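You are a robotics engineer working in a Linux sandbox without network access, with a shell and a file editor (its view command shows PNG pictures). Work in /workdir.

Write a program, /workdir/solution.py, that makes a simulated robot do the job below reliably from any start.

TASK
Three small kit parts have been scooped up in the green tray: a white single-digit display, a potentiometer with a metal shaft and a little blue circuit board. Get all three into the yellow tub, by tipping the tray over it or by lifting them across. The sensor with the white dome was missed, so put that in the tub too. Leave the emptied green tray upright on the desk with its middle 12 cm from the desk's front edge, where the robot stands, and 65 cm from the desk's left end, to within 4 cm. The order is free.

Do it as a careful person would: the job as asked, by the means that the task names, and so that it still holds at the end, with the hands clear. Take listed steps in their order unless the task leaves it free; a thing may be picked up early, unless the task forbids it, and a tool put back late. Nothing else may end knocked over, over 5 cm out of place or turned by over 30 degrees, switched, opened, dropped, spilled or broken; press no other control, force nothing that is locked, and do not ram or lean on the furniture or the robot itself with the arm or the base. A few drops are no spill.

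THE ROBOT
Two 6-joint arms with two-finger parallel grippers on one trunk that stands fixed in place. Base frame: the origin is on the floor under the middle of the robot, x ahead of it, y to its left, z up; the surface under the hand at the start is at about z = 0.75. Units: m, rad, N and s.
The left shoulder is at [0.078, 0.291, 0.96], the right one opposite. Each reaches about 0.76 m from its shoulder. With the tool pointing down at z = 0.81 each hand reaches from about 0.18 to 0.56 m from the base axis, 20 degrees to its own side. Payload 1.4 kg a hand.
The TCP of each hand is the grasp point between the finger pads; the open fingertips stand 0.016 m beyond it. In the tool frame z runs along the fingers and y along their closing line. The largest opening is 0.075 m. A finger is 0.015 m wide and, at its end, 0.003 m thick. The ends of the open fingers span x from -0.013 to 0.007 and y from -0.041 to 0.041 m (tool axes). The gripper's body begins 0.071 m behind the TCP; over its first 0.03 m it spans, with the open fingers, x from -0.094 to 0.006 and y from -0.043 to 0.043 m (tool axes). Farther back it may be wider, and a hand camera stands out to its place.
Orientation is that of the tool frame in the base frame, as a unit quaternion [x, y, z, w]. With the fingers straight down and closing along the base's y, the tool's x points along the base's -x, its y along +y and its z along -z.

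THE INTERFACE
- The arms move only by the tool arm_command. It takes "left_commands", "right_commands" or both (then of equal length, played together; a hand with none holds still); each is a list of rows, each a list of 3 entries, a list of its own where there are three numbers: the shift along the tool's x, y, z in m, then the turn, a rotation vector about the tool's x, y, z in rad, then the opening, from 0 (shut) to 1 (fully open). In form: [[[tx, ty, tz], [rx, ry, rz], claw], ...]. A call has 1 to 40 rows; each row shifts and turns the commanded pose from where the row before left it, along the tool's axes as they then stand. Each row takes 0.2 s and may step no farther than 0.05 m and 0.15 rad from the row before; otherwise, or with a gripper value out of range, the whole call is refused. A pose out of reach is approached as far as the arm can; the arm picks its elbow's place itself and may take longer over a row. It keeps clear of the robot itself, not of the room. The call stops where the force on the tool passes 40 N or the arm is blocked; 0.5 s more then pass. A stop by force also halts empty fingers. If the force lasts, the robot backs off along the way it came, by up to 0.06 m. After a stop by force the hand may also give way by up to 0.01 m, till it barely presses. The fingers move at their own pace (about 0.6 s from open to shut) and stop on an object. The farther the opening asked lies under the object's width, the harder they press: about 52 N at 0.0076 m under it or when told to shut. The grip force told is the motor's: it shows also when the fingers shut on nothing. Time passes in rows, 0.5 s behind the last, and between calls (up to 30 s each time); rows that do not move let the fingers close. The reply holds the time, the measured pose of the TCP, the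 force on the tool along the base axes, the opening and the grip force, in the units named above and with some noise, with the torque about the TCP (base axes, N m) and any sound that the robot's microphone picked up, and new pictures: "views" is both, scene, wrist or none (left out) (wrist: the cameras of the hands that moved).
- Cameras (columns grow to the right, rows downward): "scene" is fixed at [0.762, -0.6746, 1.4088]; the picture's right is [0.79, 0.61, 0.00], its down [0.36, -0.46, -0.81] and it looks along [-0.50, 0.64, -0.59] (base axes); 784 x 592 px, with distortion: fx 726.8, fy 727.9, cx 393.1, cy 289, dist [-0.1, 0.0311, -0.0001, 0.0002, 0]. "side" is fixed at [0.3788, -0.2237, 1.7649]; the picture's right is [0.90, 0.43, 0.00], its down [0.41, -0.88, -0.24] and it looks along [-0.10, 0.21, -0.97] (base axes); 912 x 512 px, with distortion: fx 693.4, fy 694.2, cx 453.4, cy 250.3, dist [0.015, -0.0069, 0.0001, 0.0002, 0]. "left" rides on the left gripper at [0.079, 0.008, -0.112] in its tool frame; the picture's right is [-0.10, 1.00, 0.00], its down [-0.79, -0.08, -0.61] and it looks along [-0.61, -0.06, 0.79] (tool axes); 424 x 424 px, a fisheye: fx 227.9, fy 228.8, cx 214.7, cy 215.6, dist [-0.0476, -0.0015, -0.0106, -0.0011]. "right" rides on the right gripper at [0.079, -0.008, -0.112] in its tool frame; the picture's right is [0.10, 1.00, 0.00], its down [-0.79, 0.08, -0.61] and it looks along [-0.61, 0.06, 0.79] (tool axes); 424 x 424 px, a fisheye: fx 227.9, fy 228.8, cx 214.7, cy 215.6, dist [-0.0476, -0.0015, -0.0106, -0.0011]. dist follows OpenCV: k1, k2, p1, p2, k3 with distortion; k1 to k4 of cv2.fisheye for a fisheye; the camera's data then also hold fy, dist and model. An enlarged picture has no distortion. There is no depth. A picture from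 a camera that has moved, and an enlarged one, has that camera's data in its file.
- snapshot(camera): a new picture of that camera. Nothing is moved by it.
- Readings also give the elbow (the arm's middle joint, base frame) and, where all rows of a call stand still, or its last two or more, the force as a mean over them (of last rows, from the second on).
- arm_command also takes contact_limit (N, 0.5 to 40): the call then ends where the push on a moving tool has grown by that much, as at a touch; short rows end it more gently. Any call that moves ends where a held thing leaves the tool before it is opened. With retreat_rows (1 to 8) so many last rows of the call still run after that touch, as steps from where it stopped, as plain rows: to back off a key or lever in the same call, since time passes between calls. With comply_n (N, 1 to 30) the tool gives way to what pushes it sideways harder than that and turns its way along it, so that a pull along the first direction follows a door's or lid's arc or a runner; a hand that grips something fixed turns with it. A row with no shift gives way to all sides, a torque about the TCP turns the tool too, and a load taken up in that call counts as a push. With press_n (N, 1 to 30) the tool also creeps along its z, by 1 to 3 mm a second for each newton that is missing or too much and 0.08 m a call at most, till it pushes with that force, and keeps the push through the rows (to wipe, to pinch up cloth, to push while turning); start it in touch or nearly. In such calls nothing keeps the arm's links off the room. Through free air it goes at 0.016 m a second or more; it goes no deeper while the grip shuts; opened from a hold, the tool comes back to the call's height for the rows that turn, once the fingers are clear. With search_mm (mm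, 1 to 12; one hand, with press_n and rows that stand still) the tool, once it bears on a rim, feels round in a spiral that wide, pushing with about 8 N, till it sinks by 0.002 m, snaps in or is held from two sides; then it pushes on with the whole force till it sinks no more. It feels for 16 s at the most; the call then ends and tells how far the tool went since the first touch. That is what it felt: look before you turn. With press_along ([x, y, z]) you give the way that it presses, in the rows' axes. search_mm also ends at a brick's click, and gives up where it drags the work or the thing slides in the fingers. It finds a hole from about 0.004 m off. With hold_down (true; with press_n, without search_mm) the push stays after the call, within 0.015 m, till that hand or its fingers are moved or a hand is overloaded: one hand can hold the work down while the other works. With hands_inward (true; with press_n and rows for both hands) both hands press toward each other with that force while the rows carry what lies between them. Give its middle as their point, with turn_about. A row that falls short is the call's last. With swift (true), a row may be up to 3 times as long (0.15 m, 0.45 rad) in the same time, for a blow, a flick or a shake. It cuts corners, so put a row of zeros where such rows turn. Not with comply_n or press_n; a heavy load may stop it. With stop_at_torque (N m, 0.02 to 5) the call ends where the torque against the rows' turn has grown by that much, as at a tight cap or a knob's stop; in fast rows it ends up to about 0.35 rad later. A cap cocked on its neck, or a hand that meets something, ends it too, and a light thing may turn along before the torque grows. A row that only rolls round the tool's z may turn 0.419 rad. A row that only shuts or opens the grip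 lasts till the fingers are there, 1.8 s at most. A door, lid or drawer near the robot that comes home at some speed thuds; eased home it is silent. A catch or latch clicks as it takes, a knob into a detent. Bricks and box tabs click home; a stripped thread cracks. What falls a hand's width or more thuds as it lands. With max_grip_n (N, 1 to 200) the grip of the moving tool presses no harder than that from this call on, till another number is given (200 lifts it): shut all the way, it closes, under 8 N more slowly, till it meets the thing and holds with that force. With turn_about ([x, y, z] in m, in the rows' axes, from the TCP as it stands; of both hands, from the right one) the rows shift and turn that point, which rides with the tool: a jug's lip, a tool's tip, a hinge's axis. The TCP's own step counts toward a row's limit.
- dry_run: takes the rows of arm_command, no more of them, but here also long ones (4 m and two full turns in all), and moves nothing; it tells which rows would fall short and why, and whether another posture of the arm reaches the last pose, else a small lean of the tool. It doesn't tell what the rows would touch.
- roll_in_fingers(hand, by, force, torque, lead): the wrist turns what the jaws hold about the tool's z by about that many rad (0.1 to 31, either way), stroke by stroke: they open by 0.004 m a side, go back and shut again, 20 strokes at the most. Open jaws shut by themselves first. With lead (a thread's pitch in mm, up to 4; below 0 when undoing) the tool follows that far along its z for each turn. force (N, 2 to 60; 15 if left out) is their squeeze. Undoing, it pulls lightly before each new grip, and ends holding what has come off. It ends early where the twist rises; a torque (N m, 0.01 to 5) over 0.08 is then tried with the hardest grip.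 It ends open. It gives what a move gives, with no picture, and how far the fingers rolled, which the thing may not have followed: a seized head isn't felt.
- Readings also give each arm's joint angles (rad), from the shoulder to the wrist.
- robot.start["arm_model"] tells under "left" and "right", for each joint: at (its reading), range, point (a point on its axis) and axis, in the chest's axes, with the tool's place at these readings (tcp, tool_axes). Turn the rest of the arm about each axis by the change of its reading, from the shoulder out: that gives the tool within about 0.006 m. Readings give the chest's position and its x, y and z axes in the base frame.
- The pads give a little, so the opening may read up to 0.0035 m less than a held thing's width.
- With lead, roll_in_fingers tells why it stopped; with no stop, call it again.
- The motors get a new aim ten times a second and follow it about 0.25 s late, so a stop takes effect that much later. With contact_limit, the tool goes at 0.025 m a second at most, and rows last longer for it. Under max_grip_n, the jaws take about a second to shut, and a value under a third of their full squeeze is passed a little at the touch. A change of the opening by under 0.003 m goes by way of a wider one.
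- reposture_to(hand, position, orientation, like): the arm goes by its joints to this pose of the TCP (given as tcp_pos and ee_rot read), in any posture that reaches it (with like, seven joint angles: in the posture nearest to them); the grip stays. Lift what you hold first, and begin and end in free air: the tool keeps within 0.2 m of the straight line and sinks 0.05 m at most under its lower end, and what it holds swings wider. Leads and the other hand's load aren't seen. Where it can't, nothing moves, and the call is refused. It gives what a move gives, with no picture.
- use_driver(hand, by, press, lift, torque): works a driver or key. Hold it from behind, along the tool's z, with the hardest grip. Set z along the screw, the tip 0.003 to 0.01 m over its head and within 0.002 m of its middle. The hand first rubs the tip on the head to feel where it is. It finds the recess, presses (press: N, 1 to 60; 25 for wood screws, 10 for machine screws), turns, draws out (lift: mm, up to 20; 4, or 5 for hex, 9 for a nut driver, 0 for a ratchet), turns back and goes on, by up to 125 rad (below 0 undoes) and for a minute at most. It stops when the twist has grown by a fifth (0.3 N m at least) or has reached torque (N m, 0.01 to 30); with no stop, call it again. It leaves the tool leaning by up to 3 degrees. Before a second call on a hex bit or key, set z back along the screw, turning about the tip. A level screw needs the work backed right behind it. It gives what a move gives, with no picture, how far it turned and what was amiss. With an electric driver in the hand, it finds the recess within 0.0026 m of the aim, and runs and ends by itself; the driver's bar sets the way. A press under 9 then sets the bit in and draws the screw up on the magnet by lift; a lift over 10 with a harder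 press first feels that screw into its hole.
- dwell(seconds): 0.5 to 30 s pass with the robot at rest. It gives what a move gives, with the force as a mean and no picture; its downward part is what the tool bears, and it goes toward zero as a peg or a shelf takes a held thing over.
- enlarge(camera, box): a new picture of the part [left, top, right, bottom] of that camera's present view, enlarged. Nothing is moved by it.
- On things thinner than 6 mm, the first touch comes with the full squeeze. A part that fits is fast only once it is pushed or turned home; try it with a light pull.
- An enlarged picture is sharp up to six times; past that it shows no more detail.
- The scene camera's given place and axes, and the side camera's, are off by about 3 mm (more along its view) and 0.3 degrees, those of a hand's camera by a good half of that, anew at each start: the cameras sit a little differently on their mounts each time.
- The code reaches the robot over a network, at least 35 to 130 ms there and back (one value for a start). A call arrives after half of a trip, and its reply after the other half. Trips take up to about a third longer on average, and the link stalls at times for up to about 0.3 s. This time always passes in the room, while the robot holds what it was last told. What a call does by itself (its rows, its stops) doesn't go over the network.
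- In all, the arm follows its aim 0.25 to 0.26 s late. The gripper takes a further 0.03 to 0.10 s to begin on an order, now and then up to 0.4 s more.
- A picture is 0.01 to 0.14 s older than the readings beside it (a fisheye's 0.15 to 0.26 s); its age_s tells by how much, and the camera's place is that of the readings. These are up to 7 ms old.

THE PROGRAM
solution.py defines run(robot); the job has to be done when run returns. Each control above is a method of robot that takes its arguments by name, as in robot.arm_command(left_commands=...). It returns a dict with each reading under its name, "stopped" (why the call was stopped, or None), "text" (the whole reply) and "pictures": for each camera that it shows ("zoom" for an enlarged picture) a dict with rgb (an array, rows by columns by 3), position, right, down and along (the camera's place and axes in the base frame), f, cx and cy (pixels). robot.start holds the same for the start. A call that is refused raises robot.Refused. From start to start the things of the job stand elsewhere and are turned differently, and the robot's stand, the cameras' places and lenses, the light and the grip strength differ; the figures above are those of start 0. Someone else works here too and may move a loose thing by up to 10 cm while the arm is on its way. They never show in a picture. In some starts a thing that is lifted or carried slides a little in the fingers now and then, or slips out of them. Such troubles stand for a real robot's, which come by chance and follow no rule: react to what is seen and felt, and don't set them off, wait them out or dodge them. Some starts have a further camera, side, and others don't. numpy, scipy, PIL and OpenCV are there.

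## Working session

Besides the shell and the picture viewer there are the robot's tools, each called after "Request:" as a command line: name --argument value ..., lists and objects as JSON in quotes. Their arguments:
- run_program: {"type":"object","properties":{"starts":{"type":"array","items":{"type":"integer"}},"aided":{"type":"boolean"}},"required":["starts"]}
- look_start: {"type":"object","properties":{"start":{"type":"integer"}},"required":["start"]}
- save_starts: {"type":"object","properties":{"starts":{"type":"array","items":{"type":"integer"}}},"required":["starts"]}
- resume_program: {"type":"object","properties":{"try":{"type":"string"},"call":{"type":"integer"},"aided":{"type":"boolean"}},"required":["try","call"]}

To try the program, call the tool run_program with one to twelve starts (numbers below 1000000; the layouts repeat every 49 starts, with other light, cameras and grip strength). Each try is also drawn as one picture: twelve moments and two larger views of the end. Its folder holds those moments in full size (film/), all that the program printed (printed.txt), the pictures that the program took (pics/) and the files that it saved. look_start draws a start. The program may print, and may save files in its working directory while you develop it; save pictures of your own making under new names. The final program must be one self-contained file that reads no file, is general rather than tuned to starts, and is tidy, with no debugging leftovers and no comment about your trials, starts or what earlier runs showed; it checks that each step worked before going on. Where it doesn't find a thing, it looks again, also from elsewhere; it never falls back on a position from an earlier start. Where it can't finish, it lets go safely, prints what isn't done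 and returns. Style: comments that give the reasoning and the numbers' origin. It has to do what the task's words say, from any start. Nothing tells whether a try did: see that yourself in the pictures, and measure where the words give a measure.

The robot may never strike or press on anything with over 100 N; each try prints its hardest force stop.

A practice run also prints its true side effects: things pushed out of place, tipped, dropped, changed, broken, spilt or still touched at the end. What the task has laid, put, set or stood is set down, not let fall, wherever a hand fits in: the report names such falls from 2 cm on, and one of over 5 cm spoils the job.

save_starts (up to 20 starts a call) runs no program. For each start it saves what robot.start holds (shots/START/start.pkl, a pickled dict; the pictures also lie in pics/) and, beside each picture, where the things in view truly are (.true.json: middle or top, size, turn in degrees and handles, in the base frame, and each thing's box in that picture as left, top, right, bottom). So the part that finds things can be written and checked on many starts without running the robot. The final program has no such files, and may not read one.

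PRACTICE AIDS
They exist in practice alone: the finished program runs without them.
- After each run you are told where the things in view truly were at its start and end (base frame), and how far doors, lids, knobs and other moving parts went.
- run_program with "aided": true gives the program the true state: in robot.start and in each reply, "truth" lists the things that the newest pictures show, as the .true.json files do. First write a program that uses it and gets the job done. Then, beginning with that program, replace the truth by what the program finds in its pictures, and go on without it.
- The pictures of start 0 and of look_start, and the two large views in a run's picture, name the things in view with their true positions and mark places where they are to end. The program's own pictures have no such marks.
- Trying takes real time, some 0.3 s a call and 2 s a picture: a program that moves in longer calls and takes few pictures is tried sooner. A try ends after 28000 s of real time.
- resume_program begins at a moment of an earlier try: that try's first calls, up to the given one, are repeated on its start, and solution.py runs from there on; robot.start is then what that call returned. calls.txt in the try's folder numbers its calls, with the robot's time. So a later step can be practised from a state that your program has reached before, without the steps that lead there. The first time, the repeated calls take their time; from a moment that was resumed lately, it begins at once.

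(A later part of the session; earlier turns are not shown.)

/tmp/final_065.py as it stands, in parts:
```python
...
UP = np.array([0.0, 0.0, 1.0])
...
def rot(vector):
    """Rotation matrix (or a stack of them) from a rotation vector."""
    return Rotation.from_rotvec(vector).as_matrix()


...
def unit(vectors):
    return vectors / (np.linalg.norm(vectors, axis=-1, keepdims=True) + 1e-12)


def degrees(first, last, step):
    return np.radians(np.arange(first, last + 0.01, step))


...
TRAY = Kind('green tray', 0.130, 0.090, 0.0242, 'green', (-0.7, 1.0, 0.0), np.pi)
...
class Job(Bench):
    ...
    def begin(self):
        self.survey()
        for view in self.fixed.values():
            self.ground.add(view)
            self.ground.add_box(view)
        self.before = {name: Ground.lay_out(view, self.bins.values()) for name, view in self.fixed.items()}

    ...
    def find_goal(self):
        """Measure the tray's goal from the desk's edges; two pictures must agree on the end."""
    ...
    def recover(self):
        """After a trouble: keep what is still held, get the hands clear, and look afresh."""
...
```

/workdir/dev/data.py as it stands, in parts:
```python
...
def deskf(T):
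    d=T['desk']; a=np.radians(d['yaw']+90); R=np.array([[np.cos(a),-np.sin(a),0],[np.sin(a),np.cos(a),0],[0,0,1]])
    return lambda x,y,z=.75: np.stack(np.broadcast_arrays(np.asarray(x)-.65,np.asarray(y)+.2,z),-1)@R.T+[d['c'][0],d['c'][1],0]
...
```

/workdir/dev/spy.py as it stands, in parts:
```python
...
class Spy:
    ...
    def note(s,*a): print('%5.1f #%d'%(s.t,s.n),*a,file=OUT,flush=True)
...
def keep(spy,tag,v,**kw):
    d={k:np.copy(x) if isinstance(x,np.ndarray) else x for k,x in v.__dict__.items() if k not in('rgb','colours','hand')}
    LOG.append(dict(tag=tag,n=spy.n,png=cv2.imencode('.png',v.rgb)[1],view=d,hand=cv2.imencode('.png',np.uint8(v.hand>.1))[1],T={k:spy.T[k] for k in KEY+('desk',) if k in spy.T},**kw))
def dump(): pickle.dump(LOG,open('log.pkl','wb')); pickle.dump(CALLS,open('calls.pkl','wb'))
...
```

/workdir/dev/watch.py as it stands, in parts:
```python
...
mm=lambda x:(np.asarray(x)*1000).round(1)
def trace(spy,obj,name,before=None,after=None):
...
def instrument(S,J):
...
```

```bash
cd /workdir; python - <<'E'
from PIL import Image, ImageDraw
d='runs/065_start5061/pics/'
names=[('058_left','062_zoom'),('066_left','070_zoom'),('074_left','078_zoom'),('082_left','086_zoom'),('090_left','093_zoom'),('105_left','107_zoom'),('113_left','115_zoom')]
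names2=['058_left','062_zoom','066_left','070_zoom','074_left','078_zoom','082_left','086_zoom','090_left','093_zoom','103_left','105_left','107_zoom','111_left','113_left','115_zoom']
W=400
im=Image.new('RGB',(W*4,W*4))
for i,n in enumerate(names2):
    p=Image.open(d+n+'.png').convert('RGB').resize((W,W))
    ImageDraw.Draw(p).text((3,3),n,fill='yellow')
    im.paste(p,(i%4*W,i//4*W))
im.save('/tmp/m5061.png')
E
```

```text
(no output)
```

View /tmp/m5061.png

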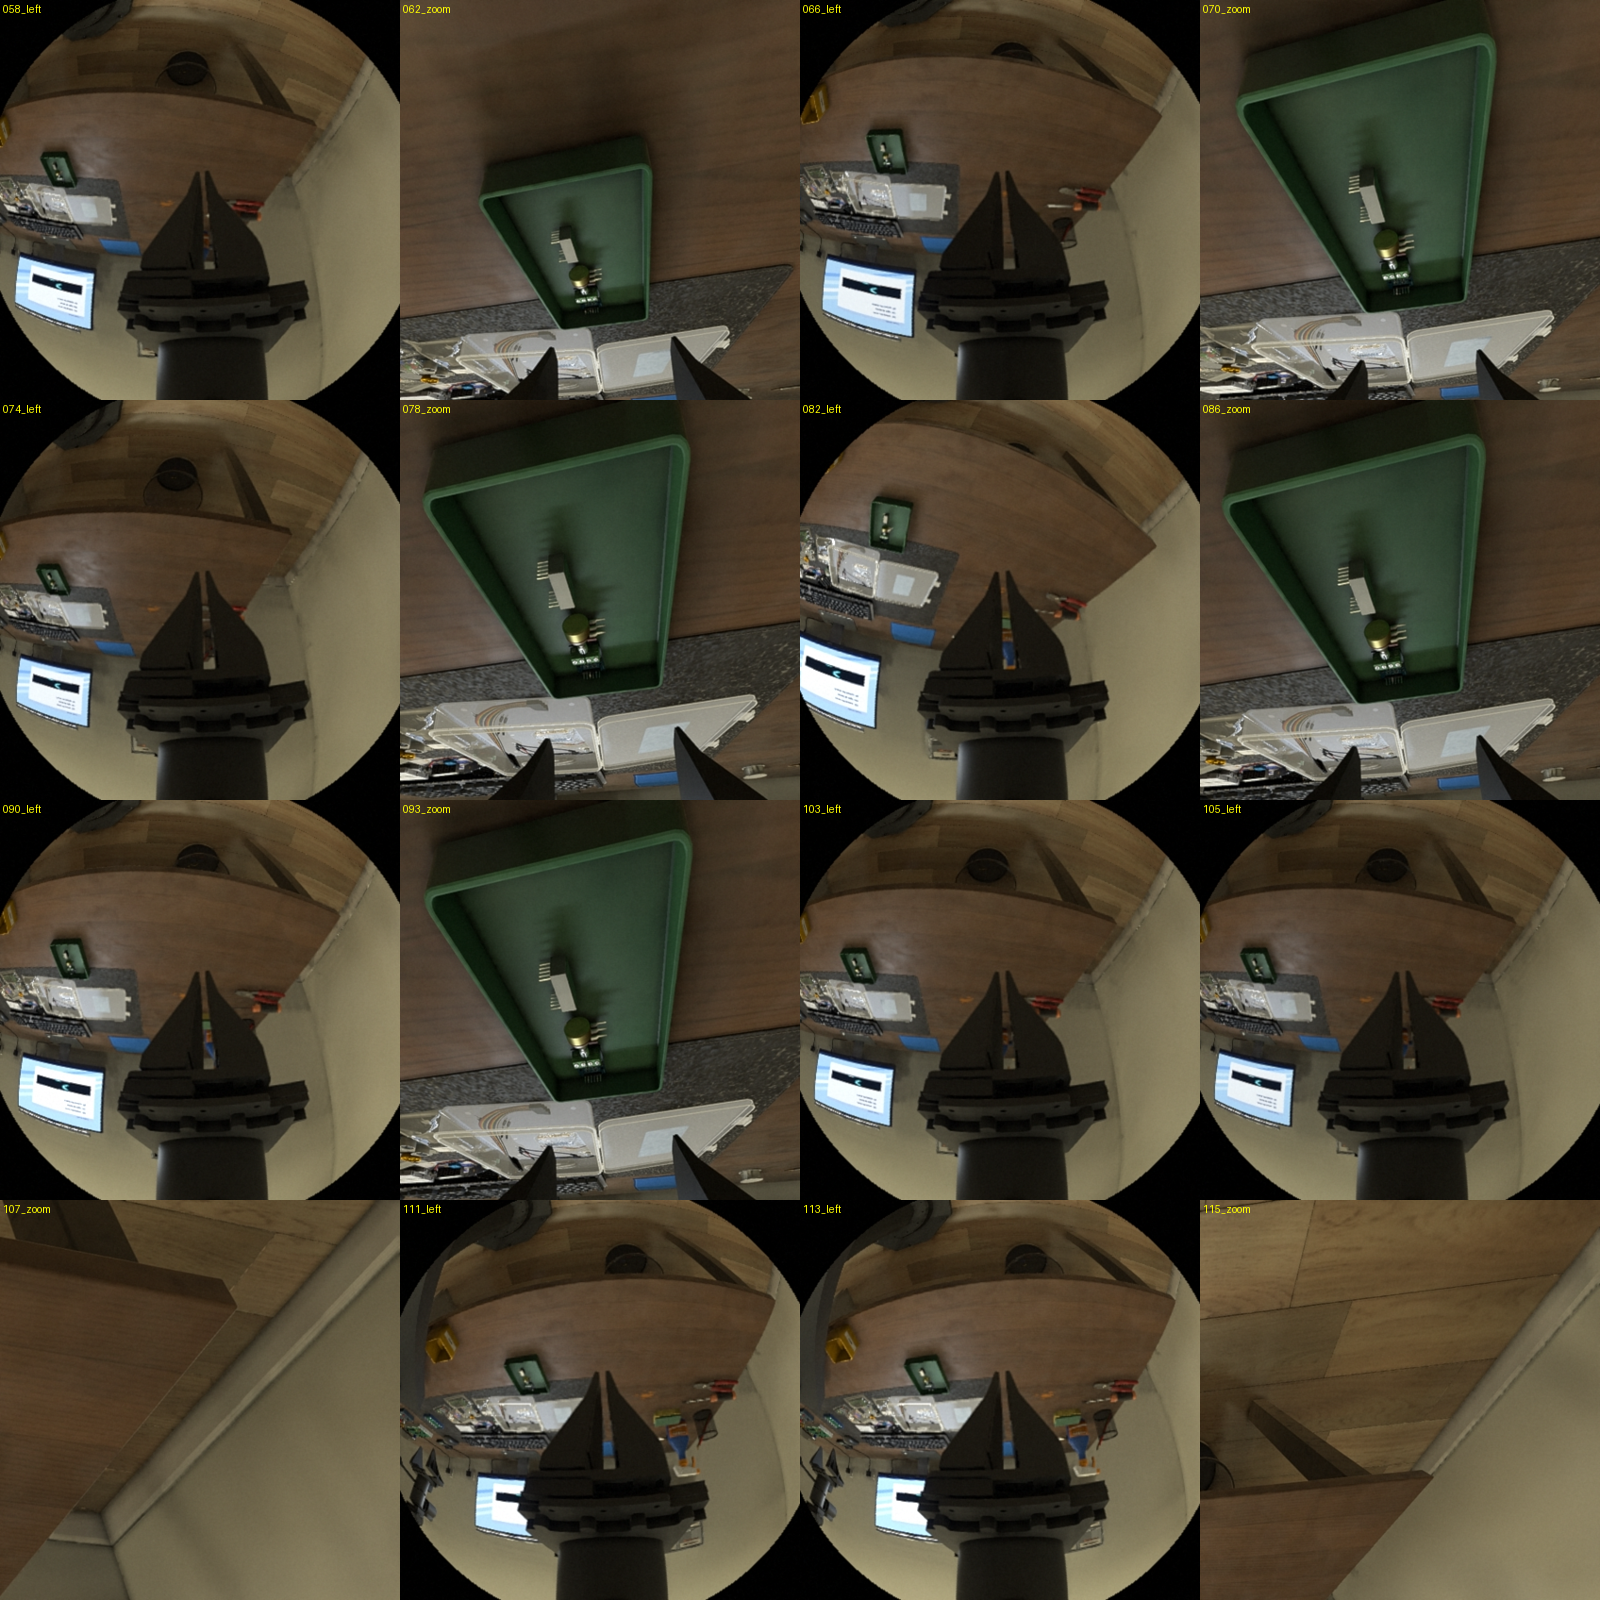

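```bash
cd /workdir; sed -n '/^class Bench/,/def lookout/p' solution.py; cat dev/spy.py
```

```text
class Bench:
    """The two arms, and what their pictures and the fixed cameras have shown."""

    def __init__(self, robot):
        self.robot = robot
        self.arms = [Arm(robot, 'left'), Arm(robot, 'right')]
        pictures = robot.start['pictures']
        # The camera that looks down most steeply comes first.
        self.cameras = sorted(set(pictures) - {'left', 'right'}, key=lambda name: pictures[name]['along'][2])
        self.fixed, self.bins, self.surveyed, self.ground = {}, {}, {}, Ground()
        self.unseen = False

    def clutter(self, around=None):
        cells = WORKSPACE.at(DESK)
        free = np.zeros(cells.shape[:2], bool)
        for known in self.bins.values():
            free |= known.outside(cells) < 0.008
        return self.ground.heaps(free, around)

    def obstacles(self, around=None):
        return [*self.clutter(around), *self.bins.values()]

    def park(self, arm):
        """Beside its own shoulder a hand is clear of the other arm and of the cameras."""
        bearing = arm.outward * np.radians(50)
        place = arm.chain.base * [1, 1, 0] + 0.25 * heading(bearing) + 0.96 * UP
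        at, axes = arm.pose
        if arm.span(at) < 0.22 and at[2] > 0.85:
            # Folded so tightly, the hand would sweep its camera through the shoulder.
            arm.glide(at + 0.08 * heading(arm.bearing(at)) + 0.04 * UP, axes, speed=0.12)
        if np.linalg.norm(at - place) > 0.03:
            travel(arm, self.obstacles(), place, tool_axes(bearing, np.radians(20)))

    def use(self, arm):
        """Give one arm the room, and learn its errors if they are not known yet."""
        for other in self.arms:
            if other is not arm:
                self.park(other)
        if arm.sightings:
            return arm
        self.survey()
        arm.fingers(arm.FULL_OPENING)
        arm.check_eye()
        views = []
        # A far bin, seen at a slant, could mislead; but the tray's larger rim tells more.
        awkward = {kind: plan_look(arm, self.obstacles(), known.middle, 0.09).cost + 3 * (kind is TUB)
                   for kind, known in self.bins.items()}
        for kind in sorted((TRAY, TUB), key=lambda kind: awkward.get(kind, np.inf)):
            # Either bin will do, should the other be too far from this arm.
            with suppress(Trouble):
                self.inspect(arm, kind)
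                views.append(arm.look())
        # A bin that was moved a little meanwhile would have been put down to the arm's error.
        if not (self.survey() and arm.sightings):
            arm.error, arm.sightings = np.zeros(9), []
            raise Trouble(f'the {arm.side} hand could not take its bearings from tray and tub')
        for view in views:
            self.ground.add(view)
        return arm

    def look_from_above(self, arm, point, distance=0.09, unlike=()):
        plan = plan_look(arm, self.obstacles(), point, distance, unlike)
        if plan.place is None:
            raise Trouble(f'the {arm.side} hand cannot get over what it is to look at')
        if arm.opening:
            arm.opening = plan.opening
        travel(arm, self.obstacles(), plan.place, plan.axes)

    def enlarge(self, name, point, radius):
        return take_picture(self.robot, name, self.fixed[name].box_around(point, radius))

    def sweep(self, arm, near):
        """Whole pictures from a hand, over those six places within its reach that are
        nearest to a point. Each picture shows 0.2 m round its place, so they overlap."""
        x, y, z = grid([0.28, 0.44, 0.6], [-0.12, 0.06, 0.25, 0.45], [DESK])
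        places = np.c_[x, arm.outward * y, z]
        for place in places[np.argsort(np.linalg.norm(places - near, axis=1))[:6]]:
            self.look_from_above(arm, place, 0.2)
            yield arm.look()

    def vantages(self, near):
        """Whole pictures from ever more places, each with its camera's name and the means
        to enlarge it."""
        self.survey()
        for name, view in self.fixed.items():
            yield name, view, partial(self.enlarge, name)
        for arm in sorted(self.arms, key=lambda arm: arm.span(near)):
            for view in self.sweep(self.use(arm), near):
                yield arm.side, view, arm.look

    def survey(self):
        """With the arms out of the way, find tray and tub from the fixed cameras. Tells
        whether they stand as they did the last time."""
        for arm in self.arms:
            self.park(arm)
        self.fixed = {name: take_picture(self.robot, name) for name in self.cameras}
        last, self.surveyed = self.surveyed, {}
        for kind in (TRAY, TUB):
            best = 0.3
            for name, view in self.fixed.items():
                guess = find_bin(view, kind)
                if guess:
                    zoom = self.enlarge(name, guess.middle, kind.length / 2 + 0.04)
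                    turn, shift, share = fit_rim(zoom, guess, level=True)
                    if share > best:
                        best, self.surveyed[kind] = share, Bin(kind, guess.middle + shift, guess.yaw + turn[2])
                if best > 0.7:
                    break
        self.bins.update(self.surveyed)
        return all(np.linalg.norm(found.middle - last.get(kind, found).middle) < 0.008
                   for kind, found in self.surveyed.items())

    def search(self, arm, kind):
        """Find a bin that is not where it was, or that the fixed cameras did not show."""
        def views():
            yield arm.look()
            yield from (take_picture(self.robot, name) for name in self.cameras)
            yield from self.sweep(arm, self.bins[kind].middle if kind in self.bins else AHEAD)

        found = next(filter(None, (find_bin(view, kind) for view in views())), None)
        if not found:
            raise Trouble(f'the {kind.name} is out of sight')
        self.bins[kind] = found

    def inspect(self, arm, kind):
        """Look closely at a bin. Gives the picture, in which the bin shows at its known place."""
        for attempt in range(4):
            if attempt or kind not in self.bins:
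                self.search(arm, kind)
            self.look_from_above(arm, self.bins[kind].middle)
            view = arm.look(self.bins[kind].middle, kind.length / 2 + 0.04)
            guess = find_bin(view, kind)
            if not guess:
                continue
            turned, shift, share = fit_rim(view, guess, level=False)
            # It takes most of the rim to tell a tilt of the hand from a shift of the bin.
            if share > (0.7 if arm.sightings else 0.5):
                self.calibrate(arm, view, kind, guess.middle + shift, rot(turned) @ guess.axes)
                return view
            if arm.sightings and (found := refined(view, guess, 0.3)):
                self.bins[kind] = found
                return view
        raise Trouble(f'the {kind.name} was not seen from close by')

    def calibrate(self, arm, view, kind, middle, axes):
        """Learn both the arm's error and a bin's place from how its rim seems to lie."""
        known, yaw = self.bins[kind], np.arctan2(axes[1, 0], axes[0, 0])
        twist = wrap(known.yaw - yaw, kind.period)
        # A difference within the arm's likely error is put down to the arm, a larger one
        # to the bin having been moved. Its height and its level rim hold either way.
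        slack = 1.0 if arm.sightings else 3.0
        unmoved = (not known.rough and np.linalg.norm(middle - known.middle) < 0.014 * slack
                   and abs(twist) < np.radians(4) * slack)
        true = Bin(kind, known.middle, yaw + twist) if unmoved else Bin(kind, middle, yaw)
        place, tool = arm.pose
        righting = true.axes @ axes.T
        doubt = np.array([0.008, 0.008, 0.02, 0.004, 0.004, 0.001])
        if not unmoved:
            doubt[2:5] = 1.0
        arm.learn(righting, true.middle + righting @ (place - middle) - place, doubt)
        change = arm.pose[1] @ tool.T
        long_side = change @ axes[:, 0]
        found = Bin(kind, arm.pose[0] + change @ (middle - place), np.arctan2(long_side[1], long_side[0]))
        view.move(found.axes @ axes.T, found.middle - middle, middle)
        self.bins[kind] = found

    def glance(self, arm, kind):
        """A bin as it shows from where the hand is, or None."""
        known = self.bins[kind]
        view = arm.look(known.middle, kind.length / 2 + 0.04)
        # Fingers and beam hide much of the rim, so a fifth has to do at the known place.
        return refined(view, known, 0.2) or refined(view, find_bin(view, kind), 0.4)

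    def confirm(self, arm, kind, plan):
        """Check that a bin has not been moved while the hand came. Gives the plan, moved
        along by what small difference there is, or None if the bin needs a new look."""
        known, found = self.bins[kind], self.glance(arm, kind)
        # If that new look has just been had, the rim cannot be seen from here at all.
        hidden, self.unseen = self.unseen, not found
        if not found:
            return plan if hidden else None
        self.bins[kind] = found
        twist = wrap(found.yaw - known.yaw, kind.period)
        if np.linalg.norm(found.middle - known.middle) + kind.length / 2 * abs(twist) > 0.012:
            return None
        turn = rot(twist * UP)
        return plan._replace(place=found.middle + turn @ (plan.place - known.middle), axes=turn @ plan.axes)

    def lookout(self, arm, front, points, facing=0.0):
"""Development harness: records truth, pictures and moves; not part of the final program."""
import sys; sys.path.insert(0,'/workdir/src'); sys.path.insert(0,'/workdir/dev')
import pickle,time,traceback,warnings,numpy as np,cv2
warnings.simplefilter('ignore'); np.set_printoptions(suppress=True,linewidth=200,precision=4)
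OUT=open('notes.txt','w'); LOG=[]; CALLS=[]
KEY=('parts tray','spent cell tub','motion sensor','single-digit display','potentiometer','motor driver board')
class Spy:
    def __init__(s,robot,side=True):
        s.robot=robot; s.start=dict(robot.start); s.T={}; s.t=0; s.n=0; s.Refused=robot.Refused; s.upd(robot.start)
        if not side: s.start['pictures']={k:v for k,v in s.start['pictures'].items() if k!='side'}
    def upd(s,r):
        s.t=r.get('time',s.t)
        for t in r.get('truth',[]):
            n=t['name']; c=np.array(t.get('centre',t.get('top')))
            if n in KEY and n in s.T and np.linalg.norm((c-s.T[n]['c'])[:2])>.003: s.note('   MOVED',n,s.T[n]['c'],'->',c,t.get('yaw'),t.get('tilt'))
            s.T[n]=dict(t,c=c)
    def note(s,*a): print('%5.1f #%d'%(s.t,s.n),*a,file=OUT,flush=True)
    def __getattr__(s,name):
        f=getattr(s.robot,name)
        def call(**kw):
            r=f(**kw); s.n+=1; s.upd(r); CALLS.append((s.n,name,kw,{k:v for k,v in r.items() if k not in('pictures','truth')}))
            if name=='arm_command':
                ex=[l for l in r['text'].split('\n') if not l.startswith(('left_','right_','chest','time','left joints','right joints'))]
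                ex+=[l for l in r['text'].split('\n') if 'out of reach' in l and l not in ex]
                ex=[l for l in ex if 'stops so far' not in l]
                if ex or r['stopped']: s.note('   TEXT',r['stopped'],ex)
                for side in('left','right'):
                    if side+'_commands' in kw and np.linalg.norm(r[side+'_contact_force'])>18: s.note('   FORCE',r[side+'_contact_force'],r[side+'_tcp_pos'])
            return r
        return call
def keep(spy,tag,v,**kw):
    d={k:np.copy(x) if isinstance(x,np.ndarray) else x for k,x in v.__dict__.items() if k not in('rgb','colours','hand')}
    LOG.append(dict(tag=tag,n=spy.n,png=cv2.imencode('.png',v.rgb)[1],view=d,hand=cv2.imencode('.png',np.uint8(v.hand>.1))[1],T={k:spy.T[k] for k in KEY+('desk',) if k in spy.T},**kw))
def dump(): pickle.dump(LOG,open('log.pkl','wb')); pickle.dump(CALLS,open('calls.pkl','wb'))
def trace(spy,obj,name,before=None,after=None):
    f=getattr(obj,name)
    def g(*a,**k):
        if before: before(*a,**k)
        r=f(*a,**k)
        if after: after(r,*a,**k)
        return r
    setattr(obj,name,g)
```

```bash
cd /workdir; sed -n '/^class Arm/,/^# -----/p' solution.py | sed -n '1,215p'
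```

```text
class Arm:
    """Moves one hand in true coordinates, in spite of friction and of wrong readings."""

    FULL_OPENING = 0.075
    # No weight takes up the play in the swivel's gear, so the arm trails that motor by this
    # much (rad): a thing 0.6 m away seems to jump by 3.4 mm when the motor turns back.
    BACKLASH = 0.0028
    # Friction holds each joint this far (rad) behind its aim, as aims and readings show.
    # The shoulder's grows with its load: by so much for each metre that the arm spans.
    FRICTION, FRICTION_BY_SPAN = np.array([0.003 + BACKLASH, 0.003, 0.006, 0.005, 0.005, 0.005]), 0.021
    # The readings err by an offset in each joint and a shift of the whole arm. These are
    # the likely sizes, which make up the 2 to 6 degrees that a hand is said to be off.
    LIKELY_ERROR = np.r_[np.radians([1.2, 1.2, 1.2, 3.5, 3.5, 4.0]), 0.010, 0.010, 0.010]
    # A fingertip's outline as its camera sees it: tool axes, y from the face of the pad.
    TIP_OUTLINE = np.array([(-19.1, 0, -1.4), (-5.6, 0, 14.2), (5.7, 0, 14.1),
                            (5.9, 2.4, 14.6), (4.6, 6.4, -1.4)]) / 1000

    def __init__(self, robot, side):
        self.robot, self.side = robot, side
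        self.outward = 1 if side == 'left' else -1
        self.reading = robot.start
        self.chain = Chain(robot.start['arm_model'][side], robot.start['chest position'])
        self.error, self.sightings, self.trail = np.zeros(9), [], 0.0
        self.aim = self.joints
        self.sense = np.zeros(6)
        self.opening = self.width
        self.eye = View(robot.start['pictures'][side])
        place, axes = self.read_pose
        self.eye.move(axes.T, -place, place)
        self.eye_error = np.zeros(3)

    @property
    def read_pose(self):
        return (np.array(self.reading[f'{self.side}_tcp_pos']),
                Rotation.from_quat(self.reading[f'{self.side}_ee_rot']).as_matrix())

    @property
    def motors(self):
        return np.array(self.reading[f'{self.side}_joint angles'])[Chain.JOINTS]

    @property
    def joints(self):
        return self.motors - self.trail * np.eye(6)[0]

    @property
    def width(self):
        return self.reading[f'{self.side}_width']

    @property
    def pose(self):
        """Where the tool truly is, as far as the error has been learnt."""
        place, axes = self.read_pose
        turn, shift = self._misreading()
        return place + shift, turn @ axes

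    def bearing(self, point):
        return np.arctan2(point[1] - self.chain.base[1], point[0] - self.chain.base[0])

    def span(self, point):
        return np.linalg.norm((point - self.chain.base)[:2])

    def _correction(self, joints, error):
        (read_place, place), (read_axes, axes) = self.chain.forward(
            np.array([joints, joints + error[:6]]))
        return axes @ read_axes.T, place + error[6:] - read_place

    def _misreading(self):
        return self._correction(self.motors, self.error - self.trail * np.eye(9)[0])

    def learn(self, turn, shift, doubt):
        """Take in that the tool truly lies turned and shifted by this much from `pose`."""
        known_turn, known_shift = self._correction(self.joints, self.error)
        self.sightings.append((self.joints, turn @ known_turn, known_shift + shift, doubt))

        def misfit(error):
            parts = [error / self.LIKELY_ERROR]
            for joints, seen_turn, seen_shift, sigma in self.sightings:
                model_turn, model_shift = self._correction(joints, error)
                parts.append(np.r_[rotvec(model_turn @ seen_turn.T),
                                   model_shift - seen_shift] / sigma)
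            return np.concatenate(parts)

        self.error = least_squares(misfit, self.error, x_scale=self.LIKELY_ERROR, max_nfev=4).x

    def solve(self, place, axes):
        """Joint readings for true poses, as near as the joints' ranges allow."""
        joints = self.chain.inverse(place - self.error[6:], axes, self.error[:6])
        return np.clip(joints, self.chain.low, self.chain.high)

    def spare(self, place, axes):
        """How far (rad) all joints are from their limits at true poses."""
        joints = self.solve(place, axes)
        return np.minimum(joints - self.chain.low, self.chain.high - joints).min(-1)

    def reaches(self, place, axes):
        """Whether poses leave the joints enough to spare for leading and settling them."""
        return self.spare(place, axes) > 0.09

    def poses(self, joints):
        place, axes = self.chain.forward(joints + self.error[:6])
        return place + self.error[6:], axes

    def _send(self, aims, **options):
        """Command these joint angles, one row each."""
        aims = np.clip(aims, self.chain.low - 0.05 * (np.arange(6) == 2), self.chain.high)
        for first in range(0, len(aims), 40):
            places, axes = self.chain.forward(np.vstack([self.aim, aims[first:first + 40]]))
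            rows = [[((places[k + 1] - places[k]) @ axes[k]).tolist(),
                     rotvec(axes[k].T @ axes[k + 1]).tolist(),
                     min(self.opening / self.FULL_OPENING, 1.0)] for k in range(len(places) - 1)]
            swivel = self.motors[0]
            self.reading = self.robot.arm_command(**{f'{self.side}_commands': rows}, **options)
            # A long way may have turned back, so there its last sense counts.
            turned = self.sense[0] if np.ptp(aims[:, 0]) > 0.03 else self.motors[0] - swivel
            self.trail = np.clip(self.trail + turned, -self.BACKLASH, self.BACKLASH)
            self.aim = aims[first + len(rows) - 1]
            if self.reading['stopped']:
                # After a stop the robot aims at the pose that it reads.
                self.aim, self.sense = self.motors, np.zeros(6)
                raise Trouble(f"the {self.side} arm was stopped: {self.reading['stopped']}")

    def follow(self, path, speed=0.18):
        """Go along a path of joint angles, gently at both ends, leading each joint by
        its friction. `speed` is the top speed in m/s; 1 rad of turning counts as 0.3 m."""
        places, axes = self.chain.forward(path)
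        turns = np.linalg.norm(rotvec(np.swapaxes(axes[:-1], 1, 2) @ axes[1:]), axis=1)
        # Almost straight, the elbow turns fast for little way, which reads as a large force.
        elbow = 0.04 * abs(np.diff(np.log(self.chain.bend(path))))
        steps = np.max([np.linalg.norm(np.diff(places, axis=0), axis=1), 0.3 * turns, elbow], 0)
        covered = np.r_[0, np.cumsum(steps + 1e-9)]
        marks = [0.0]
        while marks[-1] < covered[-1]:
            to_end = min(marks[-1], covered[-1] - marks[-1])
            marks.append(marks[-1] + min(0.2 * speed, 0.003 + 0.6 * to_end))
        targets = np.stack([np.interp(marks, covered, column) for column in path.T], -1)
        aims = [self.aim]
        for change, target in zip(np.diff(targets, axis=0), targets[1:]):
            self.sense = np.clip(self.sense + change / 0.002, -1, 1)
            aims += self._steps(aims[-1], target + self.sense * self._friction(target))
        self._send(aims[1:])

    def _friction(self, joints):
        span = self.span(self.chain.forward(joints)[0])
        return self.FRICTION + self.FRICTION_BY_SPAN * span * (np.arange(6) == 1)

    def anchor(self):
        """Rows are relative, so the record of the aim drifts. In free air the readings
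        tell where it must be."""
        self.aim = self.joints + self.sense * self._friction(self.joints)

    def _steps(self, first, last):
        """Rows from one aim to the next, within a row's limits of 0.05 m and 0.15 rad."""
        places, axes = self.chain.forward(np.array([first, last]))
        size = max(np.linalg.norm(places[1] - places[0]) / 0.045,
                   np.linalg.norm(rotvec(axes[0].T @ axes[1])) / 0.135)
        return list(np.linspace(first, last, int(size) + 2)[1:])

    def way(self, first, last):
        """Joint angles from one posture to another. The tool goes evenly in height, span
        and bearing, which keeps it off its own shoulder; where some of that is out of
        reach, the joints go evenly instead."""
        places, axes = self.poses(np.array([first, last]))
        swing = UP * (self.bearing(places[1]) - self.bearing(places[0]))
        near, far = places[0] - self.chain.base, (places[1] - self.chain.base) @ rot(swing)
        turn = rotvec(axes[0].T @ rot(-swing) @ axes[1])
        length = max(np.linalg.norm(places[1] - places[0]), 0.3 * abs(last - first).max())
        shares = np.linspace(0, 1, int(length / 0.006) + 3)[:, None]
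        swings = rot(shares * swing)
        between = (self.chain.base + dot(swings, (near + shares * (far - near))[:, None]),
                   swings @ axes[0] @ rot(shares * turn))
        path = self.solve(*between)
        if self.spare(*between)[1:-1].all() and abs(np.diff(path, axis=0)).max() < 0.25:
            return path
        return first + shares * (last - first)

    def glide(self, place, axes, speed=0.06):
        self.follow(self.way(self.joints, self.solve(place, axes)), speed)

    def rise(self, height):
        """Go straight up. After a touch the aim may lie far under its record, so this goes
        on until the readings confirm the height."""
        place, axes = self.pose
        for _ in range(4):
            if self.pose[0][2] > height - 0.01:
                break
            self.glide(np.r_[place[:2], height], axes)
            self.anchor()

    def nod(self, depth):
        """Lower the fingertips by turning the wrist alone, which costs no reach."""
        turn = 0.001 * np.eye(6)[3]
        sinking = self.poses(self.joints)[0][2] - self.poses(self.joints + turn)[0][2]
        self.follow(np.array([self.joints, self.joints + turn * depth / sinking]), 0.03)

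    def _missing(self, place, axes):
        """The turns of the joints that would bring the tool to a pose. A wrong angle counts
        by what it does over the hand's length, 0.2 m."""
        places, turned = self.poses(self.joints + 1e-4 * np.eye(7, 6, -1))
        rates = np.c_[places[1:] - places[0], 0.2 * rotvec(turned[1:] @ turned[0].T)] / 1e-4
        at, now = self.pose
        off = np.r_[place - at, 0.2 * rotvec(axes @ now.T)]
        # Near a straight elbow the joints would have to turn far for the last millimetre,
        # so what gains under 4 cm a radian is left undone.
        reluctance = np.full(6, 0.04)
        for _ in range(2):
            missing = np.linalg.solve(rates @ rates.T + np.diag(reluctance ** 2), rates @ off)
            # Turning back, the shoulder would jump across its wide band of friction, so
            # the other joints make up for it.
            if missing[1] * self.sense[1] < 0:
                reluctance[1] = 10.0
        return missing / max(1, abs(missing).max() / 0.03)

    def settle(self, place, axes, within=0.0015, tries=3):
        """Work off what friction has left; tells how far off the tool still is."""
        for _ in range(tries):
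```

```bash
cd /workdir; cat >> dev/watch.py <<'E'

def goal_test(robot,side=True):
    S=Spy(robot,side); J=Job(S); instrument(S,J); T=S.T
    import c_bins
    for m in (f_job,d_plan):
        if hasattr(m,'find_bin'): trace(S,m,'find_bin',after=lambda r,v,k:v.fisheye and k is TRAY and (S.note('  wide tray',r and mm(r.middle-J.bins[TRAY].middle),r and np.degrees(np.cross(*unit(np.array([r.middle,J.bins[TRAY].middle])-v.position))).round(2)),keep(S,'look0',v,tray=(J.bins[TRAY].middle,J.bins[TRAY].yaw),joints=J.arms[0].joints,error=J.arms[0].error,pose=J.arms[0].pose)))
    try:
        J.begin()
        for k in range(3):
            try: J.find_goal(); break
            except Trouble as t: print('Trouble',t); J.recover()
        D=deskf(T); a=np.radians(T['desk']['yaw']+90); print('goal err',mm((J.goal-D(.28,.1))@rot(UP*a))[:2],'t',round(S.t))
    except Exception: S.note(traceback.format_exc()); print('CRASH',traceback.format_exc()[-200:])
    dump()
E
cat > solution.py <<'E'
import sys; sys.path.insert(0,'/workdir/dev'); import watch
def run(robot): watch.goal_test(robot)
E
grep -n "class Bench" src/*.py; sed -n '/    def look(self/,/^# -----/p' /tmp/final_065.py | head -90
```

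```text
src/f_job.py:10:class Bench:
    def look(self, point=None, radius=None):
        """A picture from the hand: the whole view, or enlarged round a point."""
        # A picture is up to 0.26 s old, so the arm first rests for longer than that.
        self.reading = self.robot.dwell(seconds=0.5)
        box = None if point is None else self.camera(*self.pose).box_around(point, radius)
        view = take_picture(self.robot, self.side, box)
        turn, shift = self._misreading()
        view.move(turn, shift + self.pose[1] @ self.eye_error, self.read_pose[0])
        view.hand = self._shadow(view)
        return view

    def _shadow(self, view):
        """The pixels in which the hand itself shows, with 2 mm to spare."""
        place, axes = self.pose
        rays = view.rays(np.moveaxis(np.indices(view.size[::-1] // 2)[::-1], 0, -1) * 2) @ axes
        eye = (view.position - place) @ axes
        hand = rays[..., 2] < 0.05
        for z in np.linspace(-0.1, 0.016, 40):
            x, y, _ = np.moveaxis(eye + rays * (z - eye[2]) / np.maximum(rays[..., 2:], 0.05), -1, 0)
            if z < STATIONS[0]:
                hand |= (x < 0.016) & (abs(y) < 0.055)
            else:
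                hand |= ((x < 0.008) & (x > np.interp(z, STATIONS, SLANTED_EDGE) - 0.002)
                         & (abs(y) > self.width / 2 - 0.002)
                         & (abs(y) < self.width / 2 + np.interp(z, STATIONS, THICKNESS) + 0.002))
        return cv2.resize(np.float32(hand), view.size)

    def check_eye(self):
        """The camera sits up to 5 mm off its given place on the hand. Where the open
        fingertips show in its picture tells by how much."""
        place, axes = self.pose
        view = self.look(place + 0.012 * axes[:, 2], 0.048)
        view.move(axes.T, -place, place)
        light = ndimage.gaussian_filter(np.log(view.rgb.mean(-1) + 8), 0.5)
        shares = np.linspace(0.04, 0.96, 12)[:, None, None]
        edges = np.diff(self.TIP_OUTLINE, axis=0)
        points = (self.TIP_OUTLINE[:-1] + shares * edges + [0, self.width / 2, 0]).reshape(-1, 3)
        points, edges = (np.vstack([one, one * [1, -1, 1]])
                         for one in (points, np.tile(edges, (len(shares), 1))))
        normals = np.cross(edges, points - view.position)
        normals /= np.linalg.norm(normals, axis=1, keepdims=True)
        # Along the line of sight a shift shows less, so the steps are longer that way.
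        sight = points.mean(0) - view.position
        sight /= np.linalg.norm(sight)
        directions = np.array([np.cross([0, 1, 0], sight), [0, 1, 0], 2 * sight])
        shift = np.zeros(3)
        for step, count in ((0.0008, 7), (0.0002, 4)):
            steps = step * np.arange(-count, count + 1)
            shifts = shift + np.stack(grid(steps, steps, steps[2:-2]), -1) @ directions
            inside, outside = (view.sample(light, points - shifts[:, None] + side * normals)
                               for side in (-0.0005, 0.0005))
            contrast = np.tanh(2 * abs(inside - outside)).mean(1)
            shift = shifts[contrast.argmax()]
        if contrast.max() > 0.45:
            self.eye_error = self.eye_error + shift
            self.eye.position = view.position + shift
        return contrast.max() > 0.45


# ---------------------------------------------------------------- tray and tub
```

Request:
run_program --starts '[5061]' --aided true

```text
start 5061: the program ran to its end; ended at 72 s after 49 calls; force stops 0; side effects: none; picture: runs/066_start5061/film.png
truly, at the start (base frame, m): motion sensor middle [0.468, -0.478, 0.764], turned -79.0 degrees; spent cell tub top [0.202, -0.167, 0.752], turned 132.0 degrees; motor driver board middle [0.485, -0.203, 0.76], turned -135.0 degrees; single-digit display middle [0.44, -0.161, 0.759], turned -135.0 degrees; potentiometer middle [0.467, -0.178, 0.762], turned -135.0 degrees; parts tray middle [0.461, -0.164, 0.763], turned -45.0 degrees; desk middle [0.424, -0.566, 0.375], turned -135.0 degrees; spent cell tub middle [0.202, -0.167, 0.775], turned 132.0 degrees; sealed character display pack middle [0.293, -0.455, 0.761], turned -45.0 degrees; sealed controller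 board pack middle [0.407, -0.421, 0.76], turned -45.0 degrees; sealed diode pack middle [0.356, -0.496, 0.758], turned -45.0 degrees; ultrasonic sensor middle [0.38, -0.463, 0.759], turned -150.0 degrees; jumper wire middle [0.463, -0.363, 0.755], turned -45.0 degrees; jumper wire middle [0.468, -0.364, 0.755], turned -45.0 degrees; rainbow ribbon cable middle [0.495, -0.378, 0.766], turned -45.0 degrees; remote star key middle [0.253, -0.562, 0.759], slid to -0.0 (shut 0.0, open 0.0)
truly, at the end (base frame, m): motion sensor middle [0.468, -0.478, 0.764], turned -79.0 degrees; spent cell tub top [0.202, -0.167, 0.752], turned 132.0 degrees; motor driver board middle [0.485, -0.203, 0.76], turned -135.0 degrees; single-digit display middle [0.44, -0.161, 0.759], turned -135.0 degrees; potentiometer middle [0.467, -0.178, 0.762], turned -135.0 degrees; parts tray middle [0.461, -0.164, 0.763], turned -45.0 degrees; desk middle [0.424, -0.566, 0.375], turned -135.0 degrees; sealed character display pack middle [0.293, -0.455, 0.761], turned -45.0 degrees; sleeved remote control middle [0.23, -0.575, 0.756], turned 147.0 degrees; zip bag with a servo middle [0.322, -0.559, 0.76], turned -45.0 degrees; zip bag with a motor middle [0.281, -0.616, 0.76], turned -45.0 degrees; sealed diode pack middle [0.356, -0.496, 0.758], turned -45.0 degrees; propeller middle [0.375, -0.527, 0.757], turned -45.0 degrees; ultrasonic sensor middle [0.38, -0.463, 0.759], turned -150.0 degrees; breadboard middle [0.353, -0.645, 0.766], turned -52.0 degrees; breadboard middle [0.352, -0.64, 0.757], turned -79.0 degrees
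truly, parts that move: remote star key slides from 0 (shut) to 0 (open) mm: -0 at the start, -0 to -0 on the way, -0 at the end; kit box lid turns from 0 (shut) to 186 (open) degrees: 186 at the start, 186 to 186 on the way, 186 at the end; potentiometer shaft turns from 0 (shut) to 300 (open) degrees: 0 at the start, 0 to 0 on the way, 0 at the end
goal err [-2.4  4.1] t 70
```

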